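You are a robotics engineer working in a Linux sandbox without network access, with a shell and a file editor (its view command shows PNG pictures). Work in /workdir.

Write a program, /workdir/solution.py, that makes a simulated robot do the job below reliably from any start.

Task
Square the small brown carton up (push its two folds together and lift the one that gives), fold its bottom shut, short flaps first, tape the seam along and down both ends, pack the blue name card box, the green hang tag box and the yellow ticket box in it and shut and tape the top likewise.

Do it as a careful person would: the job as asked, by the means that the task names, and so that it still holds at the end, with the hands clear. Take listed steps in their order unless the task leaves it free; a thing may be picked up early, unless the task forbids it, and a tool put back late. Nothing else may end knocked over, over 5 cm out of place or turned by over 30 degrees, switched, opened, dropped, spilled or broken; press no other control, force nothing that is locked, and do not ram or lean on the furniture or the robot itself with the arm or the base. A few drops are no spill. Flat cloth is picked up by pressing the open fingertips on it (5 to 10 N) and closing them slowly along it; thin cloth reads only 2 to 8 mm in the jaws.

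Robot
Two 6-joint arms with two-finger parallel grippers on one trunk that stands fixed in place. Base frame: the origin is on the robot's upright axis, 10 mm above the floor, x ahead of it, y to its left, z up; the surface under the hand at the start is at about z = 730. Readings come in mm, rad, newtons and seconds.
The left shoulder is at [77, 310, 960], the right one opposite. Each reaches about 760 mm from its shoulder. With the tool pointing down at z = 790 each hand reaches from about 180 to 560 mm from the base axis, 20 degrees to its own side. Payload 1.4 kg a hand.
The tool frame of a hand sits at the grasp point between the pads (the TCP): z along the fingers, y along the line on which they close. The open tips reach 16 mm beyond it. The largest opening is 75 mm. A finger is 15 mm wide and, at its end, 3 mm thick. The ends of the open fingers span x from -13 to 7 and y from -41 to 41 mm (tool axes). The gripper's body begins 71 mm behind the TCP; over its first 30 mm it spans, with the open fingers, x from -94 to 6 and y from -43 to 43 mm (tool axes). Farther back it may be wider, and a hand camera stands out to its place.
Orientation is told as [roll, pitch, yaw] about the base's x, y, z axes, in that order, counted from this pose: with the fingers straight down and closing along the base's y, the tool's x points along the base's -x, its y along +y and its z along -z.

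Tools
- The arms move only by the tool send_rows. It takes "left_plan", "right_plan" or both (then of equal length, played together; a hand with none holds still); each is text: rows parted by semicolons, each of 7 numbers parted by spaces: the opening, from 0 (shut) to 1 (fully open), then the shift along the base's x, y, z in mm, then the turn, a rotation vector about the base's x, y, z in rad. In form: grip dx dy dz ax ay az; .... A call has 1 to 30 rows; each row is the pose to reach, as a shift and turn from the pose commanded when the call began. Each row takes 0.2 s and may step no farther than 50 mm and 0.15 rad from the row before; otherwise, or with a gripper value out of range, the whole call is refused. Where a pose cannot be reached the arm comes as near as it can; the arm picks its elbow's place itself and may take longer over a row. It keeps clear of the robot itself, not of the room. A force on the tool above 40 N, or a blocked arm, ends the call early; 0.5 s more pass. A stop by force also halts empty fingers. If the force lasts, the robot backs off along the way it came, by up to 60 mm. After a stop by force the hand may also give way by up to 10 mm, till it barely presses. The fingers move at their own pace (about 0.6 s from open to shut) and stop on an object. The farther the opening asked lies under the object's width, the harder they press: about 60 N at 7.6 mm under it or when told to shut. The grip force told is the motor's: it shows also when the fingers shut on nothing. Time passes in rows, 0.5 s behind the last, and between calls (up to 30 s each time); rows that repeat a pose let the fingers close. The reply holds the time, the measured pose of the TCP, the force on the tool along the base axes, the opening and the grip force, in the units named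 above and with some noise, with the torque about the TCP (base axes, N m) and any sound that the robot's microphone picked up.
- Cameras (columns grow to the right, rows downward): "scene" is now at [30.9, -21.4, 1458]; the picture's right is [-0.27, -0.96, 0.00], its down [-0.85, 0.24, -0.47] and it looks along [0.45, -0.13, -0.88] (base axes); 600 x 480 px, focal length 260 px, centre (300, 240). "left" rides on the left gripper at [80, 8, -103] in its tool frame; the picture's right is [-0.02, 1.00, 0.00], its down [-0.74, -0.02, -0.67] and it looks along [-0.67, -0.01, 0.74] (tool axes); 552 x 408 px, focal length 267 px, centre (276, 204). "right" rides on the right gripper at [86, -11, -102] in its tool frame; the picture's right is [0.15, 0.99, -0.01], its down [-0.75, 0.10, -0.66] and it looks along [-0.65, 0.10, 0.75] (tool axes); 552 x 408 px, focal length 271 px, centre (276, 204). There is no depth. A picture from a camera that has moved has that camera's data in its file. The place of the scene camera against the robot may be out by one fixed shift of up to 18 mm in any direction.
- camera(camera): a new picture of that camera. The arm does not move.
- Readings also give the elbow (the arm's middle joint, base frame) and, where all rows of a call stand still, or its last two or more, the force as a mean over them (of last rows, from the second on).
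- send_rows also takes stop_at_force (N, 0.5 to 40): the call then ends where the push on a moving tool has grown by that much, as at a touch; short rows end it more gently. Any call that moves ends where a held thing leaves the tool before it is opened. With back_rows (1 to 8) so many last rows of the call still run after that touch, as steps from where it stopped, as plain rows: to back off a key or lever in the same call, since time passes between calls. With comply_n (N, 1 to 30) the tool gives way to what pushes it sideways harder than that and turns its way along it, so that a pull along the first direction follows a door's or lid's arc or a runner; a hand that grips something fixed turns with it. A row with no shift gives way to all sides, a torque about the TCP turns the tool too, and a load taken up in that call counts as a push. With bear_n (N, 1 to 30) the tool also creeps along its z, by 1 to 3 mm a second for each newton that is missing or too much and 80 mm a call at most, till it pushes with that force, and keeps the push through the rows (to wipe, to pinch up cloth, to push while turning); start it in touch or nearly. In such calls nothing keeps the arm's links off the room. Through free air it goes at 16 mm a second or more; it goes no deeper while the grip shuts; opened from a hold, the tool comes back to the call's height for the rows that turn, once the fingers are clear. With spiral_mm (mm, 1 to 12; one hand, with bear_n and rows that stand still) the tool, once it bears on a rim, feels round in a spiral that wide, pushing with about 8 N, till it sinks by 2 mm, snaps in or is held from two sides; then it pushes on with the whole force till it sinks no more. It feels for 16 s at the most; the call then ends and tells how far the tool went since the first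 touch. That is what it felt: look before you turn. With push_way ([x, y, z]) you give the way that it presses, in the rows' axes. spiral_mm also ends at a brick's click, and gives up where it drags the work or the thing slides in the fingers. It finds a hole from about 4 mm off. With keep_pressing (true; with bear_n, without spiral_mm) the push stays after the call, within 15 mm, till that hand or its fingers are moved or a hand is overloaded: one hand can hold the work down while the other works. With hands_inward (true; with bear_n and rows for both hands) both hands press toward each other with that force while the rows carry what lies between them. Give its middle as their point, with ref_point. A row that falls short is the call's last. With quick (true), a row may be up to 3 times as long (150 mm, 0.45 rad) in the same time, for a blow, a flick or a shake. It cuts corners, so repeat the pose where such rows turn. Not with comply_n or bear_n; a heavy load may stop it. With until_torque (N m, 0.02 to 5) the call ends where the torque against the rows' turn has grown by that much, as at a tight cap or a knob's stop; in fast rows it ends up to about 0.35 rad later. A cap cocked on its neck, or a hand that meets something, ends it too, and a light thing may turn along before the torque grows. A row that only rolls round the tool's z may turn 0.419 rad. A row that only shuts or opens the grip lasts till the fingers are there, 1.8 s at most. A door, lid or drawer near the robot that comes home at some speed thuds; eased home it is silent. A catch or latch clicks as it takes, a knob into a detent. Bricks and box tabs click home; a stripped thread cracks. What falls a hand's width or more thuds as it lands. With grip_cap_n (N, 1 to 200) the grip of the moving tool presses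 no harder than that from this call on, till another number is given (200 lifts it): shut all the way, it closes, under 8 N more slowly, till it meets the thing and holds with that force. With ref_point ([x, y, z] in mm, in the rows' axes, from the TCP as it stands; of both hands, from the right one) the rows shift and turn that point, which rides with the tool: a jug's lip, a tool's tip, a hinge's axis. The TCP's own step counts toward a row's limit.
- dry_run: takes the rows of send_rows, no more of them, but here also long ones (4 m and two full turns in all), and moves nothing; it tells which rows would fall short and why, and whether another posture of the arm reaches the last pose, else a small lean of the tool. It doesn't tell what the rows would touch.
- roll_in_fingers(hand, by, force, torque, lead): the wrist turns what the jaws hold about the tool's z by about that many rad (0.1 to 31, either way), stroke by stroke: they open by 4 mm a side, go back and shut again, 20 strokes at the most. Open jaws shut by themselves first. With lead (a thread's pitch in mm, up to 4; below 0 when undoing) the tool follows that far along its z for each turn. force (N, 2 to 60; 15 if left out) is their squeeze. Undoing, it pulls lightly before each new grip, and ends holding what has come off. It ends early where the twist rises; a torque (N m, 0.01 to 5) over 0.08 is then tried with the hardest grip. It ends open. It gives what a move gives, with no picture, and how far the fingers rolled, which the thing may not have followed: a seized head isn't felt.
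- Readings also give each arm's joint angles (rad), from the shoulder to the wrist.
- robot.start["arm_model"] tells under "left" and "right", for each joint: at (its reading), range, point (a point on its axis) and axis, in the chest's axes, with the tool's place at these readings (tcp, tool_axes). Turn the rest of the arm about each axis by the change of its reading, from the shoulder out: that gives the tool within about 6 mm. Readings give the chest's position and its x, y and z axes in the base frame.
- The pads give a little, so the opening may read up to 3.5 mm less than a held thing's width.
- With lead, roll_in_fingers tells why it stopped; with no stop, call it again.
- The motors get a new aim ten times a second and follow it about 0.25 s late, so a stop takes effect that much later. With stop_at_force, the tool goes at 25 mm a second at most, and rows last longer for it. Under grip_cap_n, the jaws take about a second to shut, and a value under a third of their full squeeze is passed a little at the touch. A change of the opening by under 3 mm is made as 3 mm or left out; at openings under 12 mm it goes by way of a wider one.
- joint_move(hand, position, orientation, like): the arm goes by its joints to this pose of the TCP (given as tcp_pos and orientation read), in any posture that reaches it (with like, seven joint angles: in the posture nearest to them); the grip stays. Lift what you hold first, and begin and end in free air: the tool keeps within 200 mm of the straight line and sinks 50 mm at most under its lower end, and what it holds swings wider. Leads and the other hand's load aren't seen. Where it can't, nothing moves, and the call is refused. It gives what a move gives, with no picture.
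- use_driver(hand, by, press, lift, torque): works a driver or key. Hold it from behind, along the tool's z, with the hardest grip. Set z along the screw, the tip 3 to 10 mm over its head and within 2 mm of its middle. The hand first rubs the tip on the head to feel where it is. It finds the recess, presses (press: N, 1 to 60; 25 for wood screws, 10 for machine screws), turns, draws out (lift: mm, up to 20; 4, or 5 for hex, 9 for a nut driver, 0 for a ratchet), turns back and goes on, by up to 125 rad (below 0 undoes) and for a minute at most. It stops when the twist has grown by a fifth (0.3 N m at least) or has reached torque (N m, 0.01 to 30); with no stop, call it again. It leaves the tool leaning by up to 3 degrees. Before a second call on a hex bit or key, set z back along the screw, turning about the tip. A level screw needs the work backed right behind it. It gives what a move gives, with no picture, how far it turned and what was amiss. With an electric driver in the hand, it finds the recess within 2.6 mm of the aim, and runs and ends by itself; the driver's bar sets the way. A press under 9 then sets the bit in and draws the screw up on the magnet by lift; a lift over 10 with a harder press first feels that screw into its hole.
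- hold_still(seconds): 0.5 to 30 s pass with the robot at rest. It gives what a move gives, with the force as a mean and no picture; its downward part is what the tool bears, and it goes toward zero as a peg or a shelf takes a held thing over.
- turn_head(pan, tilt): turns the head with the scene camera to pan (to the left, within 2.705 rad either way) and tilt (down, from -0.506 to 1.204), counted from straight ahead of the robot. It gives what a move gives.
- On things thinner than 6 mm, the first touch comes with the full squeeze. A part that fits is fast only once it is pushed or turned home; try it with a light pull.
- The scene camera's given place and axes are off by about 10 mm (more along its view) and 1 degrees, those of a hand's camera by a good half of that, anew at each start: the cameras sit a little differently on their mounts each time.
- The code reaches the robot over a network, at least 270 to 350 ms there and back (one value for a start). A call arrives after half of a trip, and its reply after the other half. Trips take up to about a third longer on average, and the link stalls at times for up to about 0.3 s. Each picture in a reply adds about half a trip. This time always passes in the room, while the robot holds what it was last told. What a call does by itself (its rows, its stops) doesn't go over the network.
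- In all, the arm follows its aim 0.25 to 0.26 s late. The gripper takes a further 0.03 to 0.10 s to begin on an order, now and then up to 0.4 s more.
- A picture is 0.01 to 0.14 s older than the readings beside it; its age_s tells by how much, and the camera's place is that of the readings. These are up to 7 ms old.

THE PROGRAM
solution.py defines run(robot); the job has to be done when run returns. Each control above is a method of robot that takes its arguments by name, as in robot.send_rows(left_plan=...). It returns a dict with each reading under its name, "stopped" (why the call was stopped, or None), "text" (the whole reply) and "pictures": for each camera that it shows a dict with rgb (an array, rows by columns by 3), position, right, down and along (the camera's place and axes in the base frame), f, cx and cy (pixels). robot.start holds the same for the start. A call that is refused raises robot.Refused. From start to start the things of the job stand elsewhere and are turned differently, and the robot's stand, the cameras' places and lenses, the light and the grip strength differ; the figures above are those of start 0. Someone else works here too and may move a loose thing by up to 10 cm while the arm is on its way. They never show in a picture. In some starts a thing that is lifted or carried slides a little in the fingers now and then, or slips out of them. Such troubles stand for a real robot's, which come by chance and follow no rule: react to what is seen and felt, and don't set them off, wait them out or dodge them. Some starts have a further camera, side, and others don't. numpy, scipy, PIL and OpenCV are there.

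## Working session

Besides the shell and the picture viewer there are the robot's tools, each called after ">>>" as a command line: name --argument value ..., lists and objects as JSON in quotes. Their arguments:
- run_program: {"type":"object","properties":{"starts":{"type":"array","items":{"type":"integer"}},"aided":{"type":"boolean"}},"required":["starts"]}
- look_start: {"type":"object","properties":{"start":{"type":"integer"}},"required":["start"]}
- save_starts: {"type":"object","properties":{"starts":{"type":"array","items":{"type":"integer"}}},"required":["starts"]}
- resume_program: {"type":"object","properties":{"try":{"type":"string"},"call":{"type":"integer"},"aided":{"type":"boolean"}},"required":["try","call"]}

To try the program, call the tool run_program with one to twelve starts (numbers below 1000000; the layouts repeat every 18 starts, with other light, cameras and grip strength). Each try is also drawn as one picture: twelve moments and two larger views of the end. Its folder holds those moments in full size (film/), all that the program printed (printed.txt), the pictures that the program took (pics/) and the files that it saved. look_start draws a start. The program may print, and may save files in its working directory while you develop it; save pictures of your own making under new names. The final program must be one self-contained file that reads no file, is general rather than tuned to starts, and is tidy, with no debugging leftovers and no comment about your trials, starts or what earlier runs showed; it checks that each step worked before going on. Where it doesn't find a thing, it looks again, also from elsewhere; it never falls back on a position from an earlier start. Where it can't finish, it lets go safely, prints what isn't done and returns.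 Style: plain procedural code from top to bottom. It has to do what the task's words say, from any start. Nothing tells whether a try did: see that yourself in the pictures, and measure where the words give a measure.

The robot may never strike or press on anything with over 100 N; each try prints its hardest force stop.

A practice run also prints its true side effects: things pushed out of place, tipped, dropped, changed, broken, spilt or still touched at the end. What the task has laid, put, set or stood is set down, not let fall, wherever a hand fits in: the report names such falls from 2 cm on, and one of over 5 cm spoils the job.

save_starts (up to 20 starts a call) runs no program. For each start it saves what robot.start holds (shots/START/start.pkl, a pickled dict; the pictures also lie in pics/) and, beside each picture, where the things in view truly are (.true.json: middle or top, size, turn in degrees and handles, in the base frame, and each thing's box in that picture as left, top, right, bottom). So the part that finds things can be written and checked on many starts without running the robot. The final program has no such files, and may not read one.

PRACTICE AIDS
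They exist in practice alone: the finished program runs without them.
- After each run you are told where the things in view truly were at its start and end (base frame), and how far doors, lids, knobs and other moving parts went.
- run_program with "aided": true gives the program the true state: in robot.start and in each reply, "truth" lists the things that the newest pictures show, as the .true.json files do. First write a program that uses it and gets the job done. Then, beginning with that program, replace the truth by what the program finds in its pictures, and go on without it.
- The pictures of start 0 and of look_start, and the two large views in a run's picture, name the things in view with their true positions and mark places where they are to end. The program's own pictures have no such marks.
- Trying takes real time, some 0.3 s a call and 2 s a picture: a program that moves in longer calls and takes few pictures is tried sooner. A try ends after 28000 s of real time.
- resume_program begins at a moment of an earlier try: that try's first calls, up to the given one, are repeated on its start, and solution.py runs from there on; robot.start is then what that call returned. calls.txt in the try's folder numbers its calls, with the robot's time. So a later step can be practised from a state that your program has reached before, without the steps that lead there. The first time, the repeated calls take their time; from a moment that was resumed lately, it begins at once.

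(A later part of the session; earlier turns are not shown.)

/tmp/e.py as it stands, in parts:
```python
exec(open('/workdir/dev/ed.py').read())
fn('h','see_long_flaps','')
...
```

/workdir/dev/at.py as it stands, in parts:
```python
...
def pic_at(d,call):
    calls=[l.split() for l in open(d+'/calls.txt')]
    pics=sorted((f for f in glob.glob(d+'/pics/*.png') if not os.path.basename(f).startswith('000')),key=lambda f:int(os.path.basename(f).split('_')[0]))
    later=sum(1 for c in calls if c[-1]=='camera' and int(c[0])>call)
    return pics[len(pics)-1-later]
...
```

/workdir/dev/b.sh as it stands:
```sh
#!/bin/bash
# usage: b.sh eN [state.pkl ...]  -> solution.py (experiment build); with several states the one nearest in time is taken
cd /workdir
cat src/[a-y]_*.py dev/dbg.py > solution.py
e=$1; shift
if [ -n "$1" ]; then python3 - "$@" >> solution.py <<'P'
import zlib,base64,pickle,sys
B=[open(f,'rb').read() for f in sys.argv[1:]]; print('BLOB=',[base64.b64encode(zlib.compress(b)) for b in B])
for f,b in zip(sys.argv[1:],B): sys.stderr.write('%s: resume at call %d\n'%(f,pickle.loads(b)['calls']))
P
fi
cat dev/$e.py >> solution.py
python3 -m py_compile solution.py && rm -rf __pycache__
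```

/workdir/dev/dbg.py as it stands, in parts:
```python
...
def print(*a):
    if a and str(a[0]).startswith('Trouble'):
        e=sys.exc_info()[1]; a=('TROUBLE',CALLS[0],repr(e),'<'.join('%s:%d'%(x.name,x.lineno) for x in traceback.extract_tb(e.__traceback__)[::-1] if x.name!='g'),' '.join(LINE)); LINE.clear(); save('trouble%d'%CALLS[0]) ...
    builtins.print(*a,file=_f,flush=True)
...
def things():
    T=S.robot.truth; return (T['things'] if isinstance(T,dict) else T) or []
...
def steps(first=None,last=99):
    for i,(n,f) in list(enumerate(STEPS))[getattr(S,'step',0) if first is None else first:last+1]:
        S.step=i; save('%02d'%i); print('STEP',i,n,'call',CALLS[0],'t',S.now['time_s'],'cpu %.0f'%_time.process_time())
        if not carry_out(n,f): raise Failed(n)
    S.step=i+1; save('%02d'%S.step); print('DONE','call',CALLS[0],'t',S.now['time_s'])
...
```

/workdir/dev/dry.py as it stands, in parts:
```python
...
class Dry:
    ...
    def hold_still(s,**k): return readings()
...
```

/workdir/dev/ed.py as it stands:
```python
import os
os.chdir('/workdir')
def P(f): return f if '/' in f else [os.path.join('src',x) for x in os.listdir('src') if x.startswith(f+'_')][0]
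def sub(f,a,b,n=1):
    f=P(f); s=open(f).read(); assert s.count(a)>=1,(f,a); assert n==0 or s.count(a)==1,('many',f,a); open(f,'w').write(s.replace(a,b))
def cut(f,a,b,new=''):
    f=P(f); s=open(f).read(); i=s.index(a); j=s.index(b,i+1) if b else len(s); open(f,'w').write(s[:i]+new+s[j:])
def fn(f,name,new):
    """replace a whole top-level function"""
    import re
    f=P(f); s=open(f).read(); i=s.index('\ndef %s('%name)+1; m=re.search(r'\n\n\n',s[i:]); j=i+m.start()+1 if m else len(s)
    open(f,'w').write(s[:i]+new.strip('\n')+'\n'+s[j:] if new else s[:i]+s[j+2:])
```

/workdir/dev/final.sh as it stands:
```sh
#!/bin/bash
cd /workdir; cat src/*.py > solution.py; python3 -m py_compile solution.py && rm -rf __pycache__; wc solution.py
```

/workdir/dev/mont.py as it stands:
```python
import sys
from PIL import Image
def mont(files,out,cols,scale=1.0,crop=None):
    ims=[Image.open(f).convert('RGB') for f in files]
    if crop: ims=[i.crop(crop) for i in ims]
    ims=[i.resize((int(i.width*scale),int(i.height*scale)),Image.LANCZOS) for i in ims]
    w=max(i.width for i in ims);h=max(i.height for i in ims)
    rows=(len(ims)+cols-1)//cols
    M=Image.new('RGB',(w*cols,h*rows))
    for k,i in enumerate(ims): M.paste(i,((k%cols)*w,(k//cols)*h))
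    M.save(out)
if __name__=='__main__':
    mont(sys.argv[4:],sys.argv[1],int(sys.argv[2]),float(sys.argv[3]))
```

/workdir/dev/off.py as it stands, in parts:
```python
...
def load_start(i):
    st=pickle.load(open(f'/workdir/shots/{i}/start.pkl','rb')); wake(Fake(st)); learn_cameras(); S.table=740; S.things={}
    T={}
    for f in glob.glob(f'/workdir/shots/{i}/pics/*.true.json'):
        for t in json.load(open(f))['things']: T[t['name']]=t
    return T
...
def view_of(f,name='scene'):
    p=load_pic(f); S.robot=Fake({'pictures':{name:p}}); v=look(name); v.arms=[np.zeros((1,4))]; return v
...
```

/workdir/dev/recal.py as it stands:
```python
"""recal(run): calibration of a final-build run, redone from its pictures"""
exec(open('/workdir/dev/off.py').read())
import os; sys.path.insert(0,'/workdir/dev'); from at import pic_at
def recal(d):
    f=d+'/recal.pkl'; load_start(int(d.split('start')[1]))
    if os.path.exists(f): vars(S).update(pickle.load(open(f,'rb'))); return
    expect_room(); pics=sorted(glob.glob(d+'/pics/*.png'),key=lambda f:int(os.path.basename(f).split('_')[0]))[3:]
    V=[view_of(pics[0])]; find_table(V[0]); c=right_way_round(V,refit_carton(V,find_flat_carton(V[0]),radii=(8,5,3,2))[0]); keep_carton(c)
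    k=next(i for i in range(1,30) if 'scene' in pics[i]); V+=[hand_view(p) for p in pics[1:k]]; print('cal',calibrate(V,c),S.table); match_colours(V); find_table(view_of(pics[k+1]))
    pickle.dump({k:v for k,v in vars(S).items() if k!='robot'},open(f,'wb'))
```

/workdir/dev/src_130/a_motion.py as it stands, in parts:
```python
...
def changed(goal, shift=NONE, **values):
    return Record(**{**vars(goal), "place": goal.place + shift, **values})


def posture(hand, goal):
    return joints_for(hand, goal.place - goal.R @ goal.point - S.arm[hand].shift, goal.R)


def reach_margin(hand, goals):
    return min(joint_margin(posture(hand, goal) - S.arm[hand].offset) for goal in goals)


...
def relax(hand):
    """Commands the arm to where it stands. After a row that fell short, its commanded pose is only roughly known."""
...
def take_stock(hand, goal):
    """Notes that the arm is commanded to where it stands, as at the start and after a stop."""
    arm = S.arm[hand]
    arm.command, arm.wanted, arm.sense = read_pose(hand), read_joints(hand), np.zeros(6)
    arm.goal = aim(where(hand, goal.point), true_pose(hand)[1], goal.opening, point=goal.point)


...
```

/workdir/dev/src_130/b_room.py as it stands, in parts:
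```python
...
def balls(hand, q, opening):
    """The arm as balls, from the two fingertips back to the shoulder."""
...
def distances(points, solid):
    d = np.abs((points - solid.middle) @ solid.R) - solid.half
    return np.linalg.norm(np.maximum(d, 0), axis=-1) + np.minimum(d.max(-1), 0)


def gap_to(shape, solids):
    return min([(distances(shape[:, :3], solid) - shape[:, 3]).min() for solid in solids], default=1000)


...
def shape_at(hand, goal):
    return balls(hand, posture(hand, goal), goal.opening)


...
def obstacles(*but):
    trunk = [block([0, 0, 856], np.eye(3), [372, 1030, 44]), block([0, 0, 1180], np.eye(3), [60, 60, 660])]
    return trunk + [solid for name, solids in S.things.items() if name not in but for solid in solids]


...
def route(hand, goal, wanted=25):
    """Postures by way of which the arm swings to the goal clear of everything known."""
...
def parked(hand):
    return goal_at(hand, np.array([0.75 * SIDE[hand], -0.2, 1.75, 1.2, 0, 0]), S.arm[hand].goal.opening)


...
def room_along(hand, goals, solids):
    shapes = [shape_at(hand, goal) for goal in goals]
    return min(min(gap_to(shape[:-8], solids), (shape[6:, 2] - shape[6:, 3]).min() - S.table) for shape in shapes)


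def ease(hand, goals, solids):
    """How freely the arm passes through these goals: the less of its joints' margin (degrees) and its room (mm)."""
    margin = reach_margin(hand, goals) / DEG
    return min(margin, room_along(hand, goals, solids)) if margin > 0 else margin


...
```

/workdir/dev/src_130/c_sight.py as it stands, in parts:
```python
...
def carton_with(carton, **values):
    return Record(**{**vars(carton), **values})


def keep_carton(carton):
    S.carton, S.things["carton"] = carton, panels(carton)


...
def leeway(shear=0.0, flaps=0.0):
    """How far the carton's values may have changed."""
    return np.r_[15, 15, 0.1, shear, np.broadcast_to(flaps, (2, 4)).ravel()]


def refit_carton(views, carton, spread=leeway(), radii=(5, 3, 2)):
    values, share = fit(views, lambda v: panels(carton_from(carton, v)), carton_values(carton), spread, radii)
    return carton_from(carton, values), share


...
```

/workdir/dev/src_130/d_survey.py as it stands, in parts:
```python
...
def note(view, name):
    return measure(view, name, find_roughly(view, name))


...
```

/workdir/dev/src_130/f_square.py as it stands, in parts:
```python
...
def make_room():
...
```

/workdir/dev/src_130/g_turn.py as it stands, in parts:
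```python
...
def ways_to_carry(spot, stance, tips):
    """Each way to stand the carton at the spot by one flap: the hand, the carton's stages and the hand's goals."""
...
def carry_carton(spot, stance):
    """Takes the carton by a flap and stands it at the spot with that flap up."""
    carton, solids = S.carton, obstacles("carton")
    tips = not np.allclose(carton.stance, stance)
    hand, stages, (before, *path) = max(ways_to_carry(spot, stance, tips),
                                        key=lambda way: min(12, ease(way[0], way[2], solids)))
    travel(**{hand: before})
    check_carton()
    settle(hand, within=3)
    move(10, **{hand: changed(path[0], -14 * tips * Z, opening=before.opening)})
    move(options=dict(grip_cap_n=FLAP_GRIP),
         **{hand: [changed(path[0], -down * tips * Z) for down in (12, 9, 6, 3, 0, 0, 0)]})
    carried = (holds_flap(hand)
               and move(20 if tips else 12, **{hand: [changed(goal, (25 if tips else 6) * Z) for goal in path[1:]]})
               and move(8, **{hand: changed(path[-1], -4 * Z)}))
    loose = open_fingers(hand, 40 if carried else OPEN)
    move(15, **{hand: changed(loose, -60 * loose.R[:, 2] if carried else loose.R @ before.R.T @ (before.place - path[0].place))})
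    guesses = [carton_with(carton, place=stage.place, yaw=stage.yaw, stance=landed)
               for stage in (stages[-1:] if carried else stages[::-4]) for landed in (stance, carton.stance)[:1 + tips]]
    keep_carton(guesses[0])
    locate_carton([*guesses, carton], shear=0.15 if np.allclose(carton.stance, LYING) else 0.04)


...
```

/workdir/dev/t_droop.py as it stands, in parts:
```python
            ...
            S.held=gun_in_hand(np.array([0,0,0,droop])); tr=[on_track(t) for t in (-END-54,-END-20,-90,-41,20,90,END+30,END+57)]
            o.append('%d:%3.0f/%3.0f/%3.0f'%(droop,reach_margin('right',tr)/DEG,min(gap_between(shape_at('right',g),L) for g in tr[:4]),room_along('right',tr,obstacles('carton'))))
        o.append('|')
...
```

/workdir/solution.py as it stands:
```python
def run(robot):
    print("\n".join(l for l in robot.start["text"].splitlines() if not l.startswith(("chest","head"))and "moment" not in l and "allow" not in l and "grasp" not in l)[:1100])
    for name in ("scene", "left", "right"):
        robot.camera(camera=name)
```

```bash
cd /workdir; dev/final.sh; cat > dev/mk200.py <<'E'
exec(open('/workdir/dev/recal.py').read())
d='runs/130_start200'; recal(d)
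v=view_of(pic_at(d,151))
print('offsets',{h:np.round(S.arm[h].offset/DEG,1) for h in HANDS},list(S.things))
clear_boxes=lambda: 0; print(note(v,'tape gun')); make_room(); print('work',S.work)
for n in BOX_COLOURS: print(n,note(v,n))
keep_carton(carton_with(S.carton,place=np.array([398,-78,0.]),yaw=-97*DEG,shear=81*DEG))
c,sh=refit_carton([v],S.carton,leeway(0.1)); keep_carton(c); print(c.place,c.yaw/DEG,c.shear/DEG,sh)
for h in HANDS: S.arm[h].goal=parked(h)
solids=obstacles('carton')
for hand,st,goals in ways_to_carry(S.folding,BOTTOM_UP,True):
    e=ease(hand,goals,solids)
    if e>-15: print(hand,'%.1f'%e,[int(reach_margin(hand,[g])/DEG) for g in goals],np.round((posture(hand,goals[0])-S.arm[hand].offset)/DEG),'room %.0f'%room_along(hand,goals,solids))
S.step=4
pickle.dump({k:v for k,v in vars(S).items() if k!='robot'}|{'calls':151},open('dev/s200.pkl','wb'))
E
python3 dev/mk200.py; grep -h "LIMIT.*travel<carry_carton" runs/1[0-2]*/out.txt | awk '{$1="";$2="";print}' | head -40; grep -l "STEP 4" runs/1[0-2]*/out.txt | wc -l; grep -n "LIMIT" dev/dbg.py | cut -c1-260
```

```text
  2640  16060 122774 solution.py
cal 0.5618345618345618 735.1535575452804
offsets {'left': array([ 0.2, -0.1, -0. ,  1.2,  1.1, -1.4]), 'right': array([-0. , -0.1,  0.6, -1.7, -1.3, -2.6])} ['leaflet', 'carton']
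True
work namespace(place=array([400., -50.,   0.]), yaw=np.float64(-1.695151321341658))
blue name card box True
green hang tag box True
yellow ticket box True
[397.61 -78.47   0.  ] -97.27360326933415 81.34047861639752 0.6888888888888889
right -12.0 [3, 4, 12, 22, 31, 44, 59, 58, 45, 22] [ 74.  -7. 172. -47. -39. -56.] room -12
right -11.6 [11, 11, 19, 28, 37, 51, 62, 49, 34, 11] [ 77.  -4. 163. -32. -50. -47.] room -12
right -11.1 [22, 20, 27, 36, 45, 58, 53, 40, 22, 0] [ 78.   1. 153. -12. -58. -35.] room -11
right -3.5 [-3, 0, 7, 17, 26, 39, 54, 60, 54, 33] [ 72. -12. 178. -56. -28. -60.] room -10
left -4.6 [27, 30, 34, 39, 45, 55, 58, 59, 44, 26] [-77.  14. 148. -50.  29.  65.] room -5
left -7.3 [34, 37, 41, 46, 51, 59, 61, 50, 32, 15] [-80.  16. 140. -38.  41.  60.] room -7
left -8.7 [37, 42, 47, 51, 56, 64, 53, 38, 20, 5] [-82.  20. 131. -23.  51.  52.] room -9
left -7.2 [20, 25, 29, 34, 39, 50, 57, 58, 54, 37] [-75.  12. 155. -60.  18.  68.] room -7
  travel<carry_carton right [76 62 -0 21 56 59]
  travel<carry_carton right [75 61 -1 20 54 54]
52
61:        if m.min()<0.01: print('LIMIT',CALLS[0],caller(),h,I(m/DEG))
```

```bash
cd /workdir; cat > dev/t200.py <<'E'
exec(open('/workdir/dev/off.py').read())
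load_start(200); vars(S).update(pickle.load(open('dev/s200.pkl','rb')))
named=[('plate',obstacles()[:1]),('neck',obstacles()[1:2])]+[(n,s) for n,s in S.things.items() if n!='carton']
for hand,st,goals in ways_to_carry(S.folding,BOTTOM_UP,True):
    if reach_margin(hand,goals)>-4*DEG:
        print(hand,'%.0f'%(reach_margin(hand,goals)/DEG))
        for n,s in named:
            g=[gap_to(shape_at(hand,x)[:-8],s) for x in goals]
            if min(g)<15: k=int(np.argmin(g)); sh=shape_at(hand,goals[k])[:-8]; b=int(np.argmin(distances(sh[:,:3],s[0])-sh[:,3])); print('   ',n,np.round(g).astype(int),'ball',b,np.round(sh[b]))
print(S.things['leaflet'])
E
python3 dev/t200.py; cat > dev/t200b.py <<'E'
exec(open('/workdir/dev/off.py').read())
load_start(200)
for f in sorted(glob.glob('runs/1[0-2]*/state_04.pkl')):
    try: vars(S).update(pickle.load(open(f,'rb')))
    except Exception as e: continue
    if not np.allclose(S.carton.stance,LYING): continue
    solids=obstacles('carton'); W=list(ways_to_carry(S.folding,BOTTOM_UP,True))
    k=max(range(len(W)),key=lambda k:min(12,ease(W[k][0],W[k][2],solids))); h,_,g=W[k]
    print(f.split('/')[1],'L%d'%(int(f.split('/')[1].split('start')[1])%18),np.round(S.carton.place[:2]),h[0],(35,25,15,45)[k%4],'m%.0f r%.0f'%(reach_margin(h,g)/DEG,room_along(h,g,solids)),end=' | ')
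E
python3 dev/t200b.py
```

```text
right 3
    plate [-12  27  69 106 138 175 209 238 262 238] ball 6 [ 191. -100.  885.   20.]
right 11
    plate [-12  27  69 106 138 176 210 239 263 220] ball 6 [189. -90. 886.  20.]
right 0
    plate [-11  28  69 107 139 176 211 240 247 176] ball 6 [189. -81. 886.  20.]
right -4
    plate [-10  27  69 106 137 174 207 236 259 250] ball 6 [ 183. -108.  888.   20.]
left 27
    plate [ -5  28  71 109 141 179 212 240 263 242] ball 7 [200. -26. 885.  20.]
left 16
    plate [ -7  27  70 108 140 179 213 241 257 227] ball 7 [196. -35. 886.  20.]
left 5
    plate [ -9  25  69 106 139 178 213 241 241 200] ball 7 [193. -45. 886.  20.]
left 20
    plate [ -7  29  72 110 142 179 212 239 261 252] ball 7 [194. -17. 888.  20.]
[namespace(middle=array([ 642.67, -188.83,  867.99]), R=array([[ 0.93, -0.1 ,  0.34],
       [ 0.1 ,  0.99,  0.04],
       [-0.34,  0.  ,  0.94]]), half=array([ 15., 220., 145.])), namespace(middle=array([ 728.21, -179.84,  865.15]), R=array([[ 0.99, -0.1 ,  0.  ],
       [ 0.1 ,  0.99,  0.  ],
       [ 0.  ,  0.  ,  1.  ]]), half=array([ 50., 220., 130.]))]
100_start101 L11 [425. -95.] l 35 m20 r17 | 100_start102 L12 [418. -92.] r 25 m11 r4 | 100_start103 L13 [419. -93.] l 35 m26 r13 | 100_start104 L14 [430. -92.] l 35 m29 r19 | 100_start105 L15 [424. -97.] l 35 m25 r13 | 100_start106 L16 [435. -79.] l 35 m22 r24 | 100_start107 L17 [ 421. -100.] l 35 m22 r11 | 100_start90 L0 [418. -94.] l 35 m24 r5 | 100_start95 L5 [425. -87.] l 35 m27 r11 | 100_start96 L6 [417. -91.] l 35 m27 r9 | 100_start97 L7 [424. -92.] l 35 m21 r18 | 100_start99 L9 [ 422. -102.] l 35 m26 r10 | 101_start108 L0 [418. -94.] l 35 m26 r5 | 101_start109 L1 [429. -98.] l 35 m27 r11 | 101_start110 L2 [ 402. -105.] r 45 m-0 r-12 | 101_start111 L3 [430. -69.] l 35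 m29 r15 | 101_start112 L4 [424. -86.] l 35 m29 r11 | 101_start113 L5 [423. -87.] l 25 m18 r10 | 101_start114 L6 [421. -94.] l 35 m23 r14 | 101_start116 L8 [406. -94.] l 45 m23 r3 | 101_start118 L10 [432.  -6.] r 35 m13 r18 | 101_start121 L13 [412. -87.] l 45 m23 r9 | 101_start122 L14 [421. -91.] l 35 m25 r17 | 101_start125 L17 [421. -98.] l 35 m21 r11 | 106_start116 L8 [406. -94.] l 45 m23 r3 | 107_start127 L1 [420. -94.] r 25 m12 r5 | 107_start129 L3 [424. -55.] l 35 m26 r13 | 107_start131 L5 [423. -86.] l 35 m27 r10 | 107_start133 L7 [420. -92.] l 35 m22 r15 | 107_start134 L8 [405. -87.] l 45 m21 r6 | 107_start135 L9 [419. -98.] l 35 m26 r8 | 107_start136 L10 [426.  -6.] r 35 m13 r13 | 107_start137 L11 [420. -93.] l 35 m20 r14 | 107_start139 L13 [419. -82.] l 35 m25 r14 | 107_start141 L15 [429. -77.] l 35 m24 r17 | 107_start142 L16 [431. -96.] l 35 m22 r22 | 112_start144 L0 [419. -93.] l 35 m25 r5 | 112_start145 L1 [436. -84.] r 25 m13 r16 | 112_start146 L2 [402. -77.] l 35 m26 r-1 | 112_start147 L3 [429. -78.] l 35 m29 r16 | 112_start148 L4 [413. -84.] l 45 m20 r5 | 112_start149 L5 [428. -90.] l 35 m29 r10 | 112_start150 L6 [419. -85.] l 35 m26 r10 | 112_start151 L7 [ 421. -102.] l 35 m23 r14 | 112_start152 L8 [404. -94.] l 45 m23 r3 | 112_start153 L9 [ 424. -103.] l 35 m27 r13 | 112_start154 L10 [423.  -5.] l 25 m19 r11 | 112_start155 L11 [417. -92.] l 35 m22 r12 | 127_start188 L8 [404. -91.] l 45 m21 r3 | 127_start191 L11 [422. -95.] l 35 m21 r15 | 127_start206 L8 [397. -78.] r 45 m-1 r-9 | 127_start209 L11 [424. -88.] l 35 m20 r15 | 129_start206 L8 [405. -93.] l 45 m23 r-0 | 
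```

```bash
cd /workdir; python3 - <<'E'
exec(open('/workdir/dev/ed.py').read())
sub('g','''    hand, stages, (before, *path) = max(ways_to_carry(spot, stance, tips),
                                        key=lambda way: min(12, ease(way[0], way[2], solids)))
''','''
    def merit(way):
        hand, _, goals = way
        return reach_margin(hand, goals) > 0, min(12, ease(hand, goals, solids))

    hand, stages, (before, *path) = max(ways_to_carry(spot, stance, tips), key=merit)
''')
E
cat > dev/t200c.py <<'E'
exec(open('/workdir/dev/off.py').read())
load_start(200); n=0
for st,spot,stance in ((4,lambda:S.folding,BOTTOM_UP),(6,lambda:S.taping[0],BOTTOM_UP),(14,lambda:S.taping[1],TOP_UP),(9,lambda:S.folding,TOP_UP)):
  for f in sorted(glob.glob('runs/1[0-2]*/state_%02d.pkl'%st)):
    vars(S).update(pickle.load(open(f,'rb')))
    if not isinstance(S.taping,list): continue
    if st==9: keep_carton(carton_with(S.carton,yaw=0.0,stance=ON_END))
    solids=obstacles('carton'); W=list(ways_to_carry(spot(),stance,not np.allclose(S.carton.stance,stance))); n+=1
    E=[(reach_margin(h,g)>0,min(12,ease(h,g,solids))) for h,_,g in W]
    a=max(range(len(W)),key=lambda k:E[k][1]); b=max(range(len(W)),key=lambda k:E[k])
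    if a!=b or E[b][1]<1: print(st,f.split('/')[1],*['%s m%.0f r%.0f'%(W[k][0],reach_margin(W[k][0],W[k][2])/DEG,room_along(W[k][0],W[k][2],solids)) for k in (a,b)],sep=' | ')
print(n,'states')
E
dev/final.sh; python3 dev/t200c.py
cat > dev/e200.py <<'E'
def main(robot):
    S.now=robot.hold_still(seconds=0.5)
    for h in HANDS: take_stock(h,aim(NONE,TOOL_DOWN,min(OPEN,S.now[h+'_width']))); relax(h)
    steps(4,4)
E
dev/b.sh e200 dev/s200.pkl && echo built
```

```text
  2644  16071 122822 solution.py
4 | 101_start110 | right m-0 r-12 | left m18 r-1
4 | 112_start146 | left m26 r-1 | left m26 r-1
4 | 127_start206 | right m-1 r-9 | left m26 r-4
4 | 129_start206 | left m23 r-0 | left m23 r-0
192 states
builtdev/s200.pkl: resume at call 151
```

>>> resume_program --try "130_start200" --call 151

```text
start 200: the program ran to its end; ended at 511 s after 66 calls; force stops 1, the hardest at 40 N; side effects: none; picture: runs/133_start200/film.png
truly, at the start (base frame, mm): small brown carton middle [357.0, -120.0, 735.0], turned -75.0 degrees; blue name card box middle [359.0, 54.0, 750.0], turned -6.0 degrees; small brown carton inside top [319.0, -131.0, 807.0], turned -75.0 degrees; green hang tag box middle [301.0, 190.0, 750.0], turned 82.0 degrees; yellow ticket box middle [467.0, 122.0, 750.0], turned 165.0 degrees; small brown carton left bottom flap middle [272.0, -102.0, 742.0], turned to 0.0 degrees (shut 90.0, open 0.0); small brown carton left wall middle [347.0, -82.0, 742.0], turned to 2.0 degrees (shut 90.0, open 0.0); small brown carton front bottom flap middle [279.0, -142.0, 735.0], turned to 0.0 degrees (shut 90.0, open 0.0); small brown carton left top flap middle [421.0, -61.0, 742.0], turned to 0.0 degrees (shut 90.0, open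 0.0); small brown carton front top flap middle [436.0, -99.0, 735.0], turned to 0.0 degrees (shut 90.0, open 0.0); small brown carton back bottom flap middle [316.0, -277.0, 744.0], turned to 0.0 degrees (shut 90.0, open 0.0); small brown carton back wall middle [394.0, -255.0, 744.0], turned to 178.0 degrees (shut 90.0, open 0.0); small brown carton back top flap middle [473.0, -234.0, 744.0], turned to 0.0 degrees (shut 90.0, open 0.0); leaflet middle [680.0, -180.0, 866.0], turned -84.0 degrees
truly, at the end (base frame, mm): small brown carton middle [402.0, -42.0, 735.0], turned -109.0 degrees; blue name card box middle [376.0, 298.0, 750.0], turned 1.0 degrees; yellow ticket box middle [521.0, 295.0, 750.0], turned 180.0 degrees; small brown carton back bottom flap middle [298.0, -96.0, 849.0], turned to 1.6 degrees (shut 90.0, open 0.0); small brown carton back wall middle [374.0, -122.0, 850.0], turned to 127.4 degrees (shut 90.0, open 0.0); small brown carton right bottom flap middle [279.0, -162.0, 792.0], turned to -0.2 degrees (shut 90.0, open 0.0); small brown carton front bottom flap middle [325.0, -15.0, 736.0], turned to 1.3 degrees (shut 90.0, open 0.0); small brown carton left bottom flap middle [351.0, 49.0, 794.0], turned to 0.1 degrees (shut 90.0, open 0.0); small brown carton back top flap middle [451.0, -148.0, 850.0], turned to 0.1 degrees (shut 90.0, open 0.0); small brown carton left wall middle [424.0, 23.0, 794.0], turned to 52.6 degrees (shut 90.0, open 0.0); small brown carton left top flap middle [498.0, -2.0, 794.0], turned to -0.0 degrees (shut 90.0, open 0.0); red tape gun middle [485.0, -530.0, 763.0], turned -37.0 degrees; leaflet middle [680.0, -180.0, 866.0], turned -84.0 degrees
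truly, parts that move: small brown carton left bottom flap turns from 90 (shut) to 0 (open) degrees: 0 at the start, 0 to 0.1 on the way, 0.1 at the end; small brown carton left wall turns from 90 (shut) to 0 (open) degrees: 2 at the start, 2 to 135 on the way, 52.6 at the end; small brown carton front bottom flap turns from 90 (shut) to 0 (open) degrees: 0 at the start, 0 to 3 on the way, 1.3 at the end; small brown carton left top flap turns from 90 (shut) to 0 (open) degrees: 0 at the start, -0.1 to 0 on the way, -0 at the end; small brown carton front top flap turns from 90 (shut) to 0 (open) degrees: 0 at the start, 0 to 0.4 on the way, 0.1 at the end; small brown carton back bottom flap turns from 90 (shut) to 0 (open) degrees: 0 at the start, 0 to 3.6 on the way, 1.6 at the end; small brown carton back wall turns from 90 (shut) to 0 (open) degrees: 178 at the start, 45 to 178 on the way, 127.4 at the end; small brown carton back top flap turns from 90 (shut) to 0 (open) degrees: 0 at the start, 0 to 0.1 on the way, 0.1 at the end
```

```bash
cd /workdir; dev/final.sh; cut -c1-300 runs/133_start200/out.txt | head -50; ls runs/133_start200/pics | grep png | tr '\n' ' '
```

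```text
  2644  16071 122822 solution.py
RELAX 153 left main<run
RELAX 154 right main<run
STEP 4 standing it bottom up call 154 t 411.0 cpu 1
CARRY_CARTON 154
  check 157 bring_carton 0.28
SEE 168 LYING [403 -85] yaw -111 sh 52 0.80  | 
CARRY_CARTON 168
NOTE 170 travel<carry_carton ["left hand out of reach, : row 5 (row 5: the arm would meet the robot's body; short by 4.0 mm and 0.017 rad)"] [-67 19 151 -61 11 71]
NOTE 172 travel<carry_carton ["left hand out of reach, : row 6 (row 6: the arm would meet the robot's body; short by 26.0 mm and 0.07 rad)"] [-70 20 152 -66 10 73]
NOTE 174 travel<carry_carton ["left hand out of reach, : row 4 (row 4: the arm would meet the robot's body; short by 3.0 mm and 0.017 rad)"] [-70 19 150 -68 11 73]
NOTE 175 shy_away<travel ["left hand out of reach, : row 1 (row 1: the arm would meet the robot's body; short by 20.0 mm and 0.052 rad)"] [-70 19 150 -68 11 73]
NOTE 176 travel<carry_carton ["left hand out of reach, : row 1 (row 1: the arm would meet the robot's body; short by 36.0 mm and 0.105 rad)"] [-70 19 150 -68 11 73]
NOTE 177 shy_away<travel ["left hand out of reach, : row 1 (row 1: the arm would meet the robot's body; short by 25.0 mm and 0.07 rad)"] [-70 19 150 -68 11 73]
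TROUBLE 177 Failed('the left arm is held up on its way') travel:465<carry_carton:1771<bring_carton:1827<stand_up:2582<carry_out:2625 
NOTE 181 free_hands<carry_out ["left hand out of reach, : row 1 (row 1: the arm would meet the robot's body; short by 40.0 mm and 0.105 rad)"] [-70 19 150 -68 11 73]
NOTE 182 travel<park ["left hand out of reach, : row 1 (row 1: the arm would meet the robot's body; short by 24.0 mm and 0.07 rad)"] [-70 19 150 -68 11 73]
NOTE 183 shy_away<travel ["left hand out of reach, : row 1 (row 1: the arm would meet the robot's body; short by 24.0 mm and 0.07 rad)"] [-70 19 150 -68 11 73]
NOTE 184 travel<park ["left hand out of reach, : row 1 (row 1: the arm would meet the robot's body; short by 24.0 mm and 0.07 rad)"] [-70 19 150 -68 11 73]
NOTE 185 shy_away<travel ["left hand out of reach, : row 1 (row 1: the arm would meet the robot's body; short by 24.0 mm and 0.07 rad)"] [-70 19 150 -68 11 73]
NOTE 186 travel<park ["left hand out of reach, : row 1 (row 1: the arm would meet the robot's body; short by 24.0 mm and 0.07 rad)"] [-70 19 150 -68 11 73]
NOTE 187 shy_away<travel ["left hand out of reach, : row 1 (row 1: the arm would meet the robot's body; short by 24.0 mm and 0.07 rad)"] [-70 19 150 -68 11 73]
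NOTE 188 travel<park ["left hand out of reach, : row 1 (row 1: the arm would meet the robot's body; short by 23.0 mm and 0.07 rad)"] [-70 19 150 -68 11 73]
NOTE 189 shy_away<travel ["left hand out of reach, : row 1 (row 1: the arm would meet the robot's body; short by 23.0 mm and 0.07 rad)"] [-70 19 150 -68 11 73]
TROUBLE 189 Failed('the left arm is held up on its way') travel:465<park:473<free_hands:522<carry_out:2622 
NOTE 193 free_hands<carry_out ["left hand out of reach, : row 1 (row 1: the arm would meet the robot's body; short by 40.0 mm and 0.105 rad)"] [-70 19 150 -68 11 73]
NOTE 194 travel<park ["left hand out of reach, : row 1 (row 1: the arm would meet the robot's body; short by 23.0 mm and 0.07 rad)"] [-70 19 150 -68 11 73]
NOTE 195 shy_away<travel ["left hand out of reach, : row 1 (row 1: the arm would meet the robot's body; short by 24.0 mm and 0.07 rad)"] [-70 19 150 -68 11 73]
NOTE 196 travel<park ["left hand out of reach, : row 1 (row 1: the arm would meet the robot's body; short by 23.0 mm and 0.07 rad)"] [-70 19 150 -68 11 73]
NOTE 197 shy_away<travel ["left hand out of reach, : row 1 (row 1: the arm would meet the robot's body; short by 23.0 mm and 0.07 rad)"] [-70 19 150 -68 11 73]
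NOTE 198 travel<park ["left hand out of reach, : row 1 (row 1: the arm would meet the robot's body; short by 24.0 mm and 0.07 rad)"] [-70 19 150 -68 11 73]
NOTE 199 shy_away<travel ["left hand out of reach, : row 1 (row 1: the arm would meet the robot's body; short by 23.0 mm and 0.07 rad)"] [-70 19 150 -68 11 73]
NOTE 200 travel<park ["left hand out of reach, : row 1 (row 1: the arm would meet the robot's body; short by 24.0 mm and 0.07 rad)"] [-70 19 150 -68 11 73]
NOTE 201 shy_away<travel ["left hand out of reach, : row 1 (row 1: the arm would meet the robot's body; short by 24.0 mm and 0.07 rad)"] [-70 19 150 -68 11 73]
TROUBLE 201 Failed('the left arm is held up on its way') travel:465<park:473<free_hands:522<carry_out:2622 
NOTE 205 free_hands<carry_out ["left hand out of reach, : row 1 (row 1: the arm would meet the robot's body; short by 44.0 mm and 0.105 rad)"] [-70 19 150 -68 11 73]
NOTE 206 travel<park ["left hand out of reach, : row 1 (row 1: the arm would meet the robot's body; short by 24.0 mm and 0.07 rad)"] [-70 19 150 -68 11 73]
NOTE 207 shy_away<travel ["left hand out of reach, : row 1 (row 1: the arm would meet the robot's body; short by 23.0 mm and 0.07 rad)"] [-70 19 150 -68 11 73]
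NOTE 208 travel<park ["left hand out of reach, : row 1 (row 1: the arm would meet the robot's body; short by 23.0 mm and 0.07 rad)"] [-70 19 150 -68 11 73]
NOTE 209 shy_away<travel ["left hand out of reach, : row 1 (row 1: the arm would meet the robot's body; short by 22.0 mm and 0.07 rad)"] [-70 19 150 -68 11 73]
NOTE 210 travel<park ["left hand out of reach, : row 1 (row 1: the arm would meet the robot's body; short by 21.0 mm and 0.07 rad)"] [-70 19 150 -68 11 73]
NOTE 211 shy_away<travel ["left hand out of reach, : row 1 (row 1: the arm would meet the robot's body; short by 25.0 mm and 0.07 rad)"] [-70 19 150 -68 11 73]
NOTE 212 travel<park ["left hand out of reach, : row 1 (row 1: the arm would meet the robot's body; short by 23.0 mm and 0.07 rad)"] [-70 19 150 -68 11 73]
NOTE 213 shy_away<travel ["left hand out of reach, : row 1 (row 1: the arm would meet the robot's body; short by 25.0 mm and 0.07 rad)"] [-70 19 150 -68 11 73]
TROUBLE 213 Failed('the left arm is held up on its way') travel:465<park:473<free_hands:522<carry_out:2622 
FAILED 214 Failed('standing it bottom up') steps:2720<main:2825<run:2730
## 217 crash  
185_scene.png 191_scene.png 203_scene.png 213_scene.png 225_scene.png 237_scene.png 249_scene.png 250_scene.png 251_left.png 252_right.png 
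```

View /workdir/runs/133_start200/film.png

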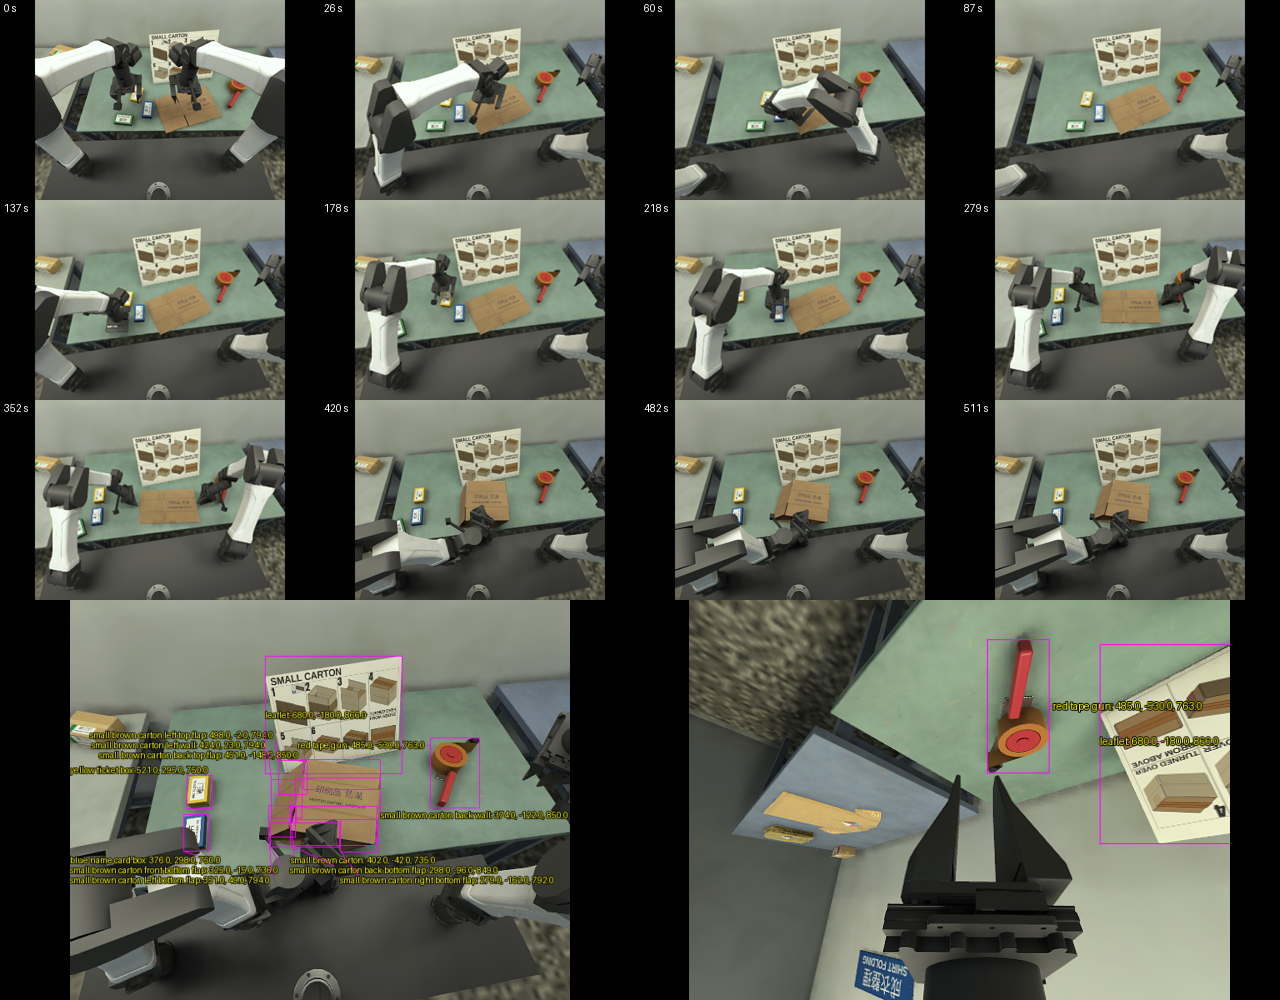

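```bash
cd /workdir; sed -n '152,170p' runs/133_start200/calls.txt | awk '{printf "%s:%s%s ", $1,$2,substr($4,1,1)}'; python3 - <<'E'
import sys; sys.path.insert(0,'dev')
from mont import mont
d='runs/133_start200/pics/'
mont([d+'185_scene.png',d+'191_scene.png',d+'203_scene.png'],'dev/m1.png',3,2,(170,150,420,370))
E
grep -n -A16 "^def check_carton" src/*.py | cut -d- -f3- | cut -c1-170; grep -n -A32 "^def locate_carton" src/*.py | cut -d- -f3- | cut -c1-170; grep -n -A8 "^def keep_carton" src/*.py | cut -d- -f3-
```

```text
152:408.9h 153:410.0j 154:411.0j 155:417.9s 156:419.3s 157:419.6c 158:420.8s 159:421.8s 160:422.9s 161:424.7s 162:427.1s 163:433.7s 164:435.3s 165:437.1s 166:438.9s 167:445.3s 168:445.6c 169:453.5s 170:455.3s src/d_survey.py:192:def check_carton():
    """Before the hands come down on the carton, it has to be still in its place."""
    carton, share = refit_carton([look("scene")], S.carton, leeway(shear=0.05))
    if share < 0.12 or np.linalg.norm(carton.place - S.carton.place) > 15:
        raise Failed("the carton has been moved")


def inspect_carton(hand):
    """Measures the carton more closely, with a hand's camera."""
    views = []
    for goal in viewpoints(hand, S.carton.place + (S.table + 100) * Z, 3, (270, 320), 50 * DEG):
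        travel(**{hand: goal})
        views.append(look(hand))
    keep_carton(refit_carton(views, S.carton, leeway(0.05, 0.03), (10, 6, 4, 3, 2))[0])
    return views
src/d_survey.py:175:def locate_carton(guesses, **freedom):
    """With the arms out of the way, finds which of the guesses the carton is like, and where it is.

    If it is like none, the head turns and looks for it in any turn and on any face."""
    park(*HANDS)
    carton, share = likeliest_carton(look("scene"), guesses, leeway(**freedom))
    for pan in (0.15, -0.45):
        if share < 0.35:
            anyhow = turned(guesses[0], 0, -60, 60) + other_stances(guesses[0])
            carton, share = max((carton, share), likeliest_carton(look_aside(pan), anyhow, leeway(**freedom)),
                                key=lambda found: found[1])
    if share < 0.3:
        raise Failed("the carton is not found")
    keep_carton(carton)
    return carton


def check_carton():
    """Before the hands come down on the carton, it has to be still in its place."""
    carton, share = refit_carton([look("scene")], S.carton, leeway(shear=0.05))
    if share < 0.12 or np.linalg.norm(carton.place - S.carton.place) > 15:
        raise Failed("the carton has been moved")


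def inspect_carton(hand):
    """Measures the carton more closely, with a hand's camera."""
    views = []
    for goal in viewpoints(hand, S.carton.place + (S.table + 100) * Z, 3, (270, 320), 50 * DEG):
        travel(**{hand: goal})
        views.append(look(hand))
    keep_carton(refit_carton(views, S.carton, leeway(0.05, 0.03), (10, 6, 4, 3, 2))[0])
    return views
src/c_sight.py:166:def keep_carton(carton):
    S.carton, S.things["carton"] = carton, panels(carton)


# ---------------------------------------------------------------- finding things on the table

CELL = 3.0
MAP = np.stack(np.meshgrid(np.arange(110, 960, CELL), np.arange(-900, 620, CELL), indexing="ij"), -1)
```

View /workdir/dev/m1.png

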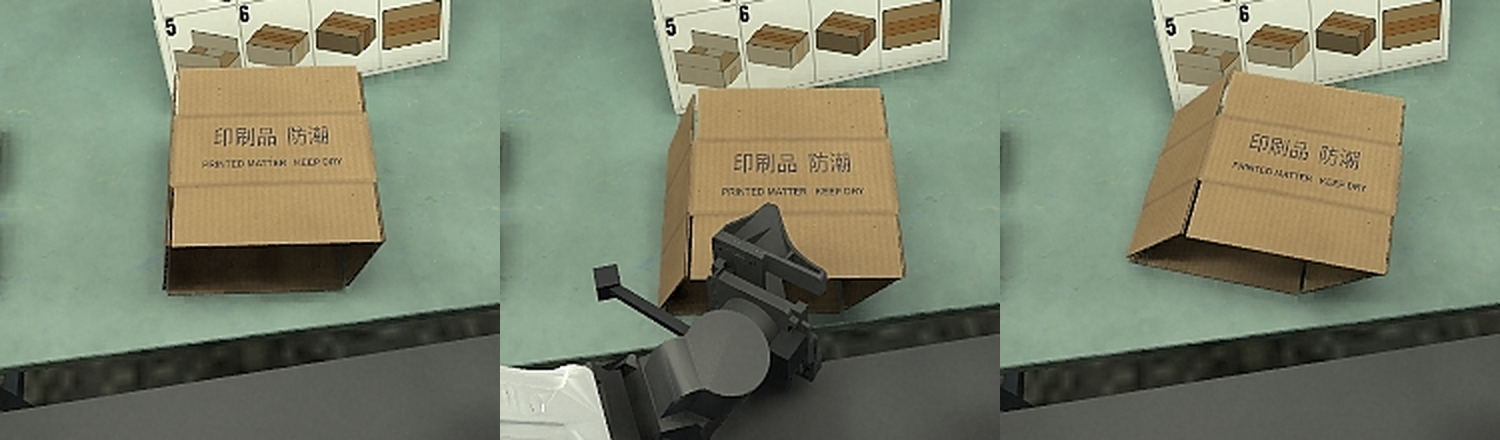

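```bash
cd /workdir; cat > dev/t200d.py <<'E'
exec(open('/workdir/dev/off.py').read())
load_start(200)
def along(h,gs):
    qs=[posture(h,S.arm[h].goal)]+[posture(h,g) for g in gs]
    sh=np.vstack([balls(h,q,gs[-1].opening)[:-8] for a,b in zip(qs,qs[1:]) for q in np.linspace(a,b,60)])
    return '%3.0f/%3.0f'%(gap_to(sh,S.things['carton']),gap_to(sh,obstacles()[:1]))
for f in ['dev/s200.pkl']+sorted(glob.glob('runs/1[12]*/state_04.pkl'))+['runs/101_start110/state_04.pkl']:
    vars(S).update(pickle.load(open(f,'rb')))
    for h in HANDS: S.arm[h].goal=parked(h)
    solids=obstacles('carton'); W=list(ways_to_carry(S.folding,BOTTOM_UP,True))
    h,_,g=max(W,key=lambda w:(reach_margin(w[0],w[2])>0,min(12,ease(w[0],w[2],solids)))); b=g[0]
    print(f.split('/')[1],h[0],'route',along(h,route(h,b)),'| via above',along(h,route(h,changed(b,50*Z))),'m%.0f'%(reach_margin(h,[changed(b,50*Z)])/DEG),'descent',[int(gap_to(shape_at(h,changed(b,u*Z)),S.things['carton'])) for u in (50,40,30,20,10,0)],'plate',[int(gap_to(shape_at(h,changed(b,u*Z))[:-8],obstacles()[:1])) for u in (0,5,10)])
E
python3 dev/t200d.py
```

```text
s200.pkl l route  -2/ -5 | via above  35/ 38 m31 descent [42, 34, 27, 22, 21, 22] plate [-4, -1, 1]
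112_start144 l route  13/  5 | via above  34/ 47 m32 descent [42, 34, 27, 22, 21, 22] plate [5, 8, 12]
112_start145 r route  13/ 16 | via above  35/ 48 m19 descent [41, 33, 26, 21, 20, 21] plate [16, 20, 23]
112_start146 l route  13/ -1 | via above  34/ 42 m30 descent [42, 34, 27, 22, 21, 22] plate [0, 3, 6]
112_start147 l route  13/ 16 | via above  34/ 57 m32 descent [42, 34, 27, 22, 21, 22] plate [16, 19, 23]
112_start148 l route   5/  5 | via above  37/ 48 m24 descent [53, 46, 40, 35, 33, 33] plate [5, 9, 14]
112_start149 l route  13/ 10 | via above  35/ 49 m36 descent [42, 34, 27, 22, 21, 22] plate [10, 13, 16]
112_start150 l route  13/ 10 | via above  34/ 53 m31 descent [42, 34, 27, 22, 21, 22] plate [10, 14, 18]
112_start151 l route  14/ 14 | via above  35/ 56 m40 descent [42, 34, 27, 22, 21, 22] plate [14, 18, 22]
112_start152 l route   5/  3 | via above  37/ 48 m27 descent [53, 46, 40, 35, 33, 33] plate [3, 6, 10]
112_start153 l route  13/ 13 | via above  34/ 55 m33 descent [42, 34, 27, 22, 21, 22] plate [13, 16, 20]
112_start154 l route  13/ 11 | via above  35/ 49 m35 descent [41, 33, 26, 21, 20, 21] plate [10, 14, 17]
112_start155 l route  13/ 12 | via above  34/ 55 m35 descent [42, 34, 27, 22, 21, 22] plate [12, 16, 20]
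127_start188 l route   5/  3 | via above  37/ 46 m26 descent [53, 46, 40, 35, 33, 33] plate [2, 5, 9]
127_start191 l route  13/ 15 | via above  34/ 58 m35 descent [42, 34, 27, 22, 21, 22] plate [15, 18, 23]
127_start206 l route  -2/ -4 | via above  34/ 40 m31 descent [42, 34, 27, 22, 21, 22] plate [-3, 0, 2]
127_start209 l route  13/ 15 | via above  34/ 57 m36 descent [42, 34, 27, 22, 21, 22] plate [14, 18, 22]
129_start206 l route   5/ -0 | via above  38/ 44 m27 descent [53, 46, 40, 35, 33, 33] plate [0, 3, 7]
101_start110 l route   5/ -1 | via above  37/ 40 m22 descent [53, 46, 40, 35, 33, 33] plate [-1, 3, 6]
```

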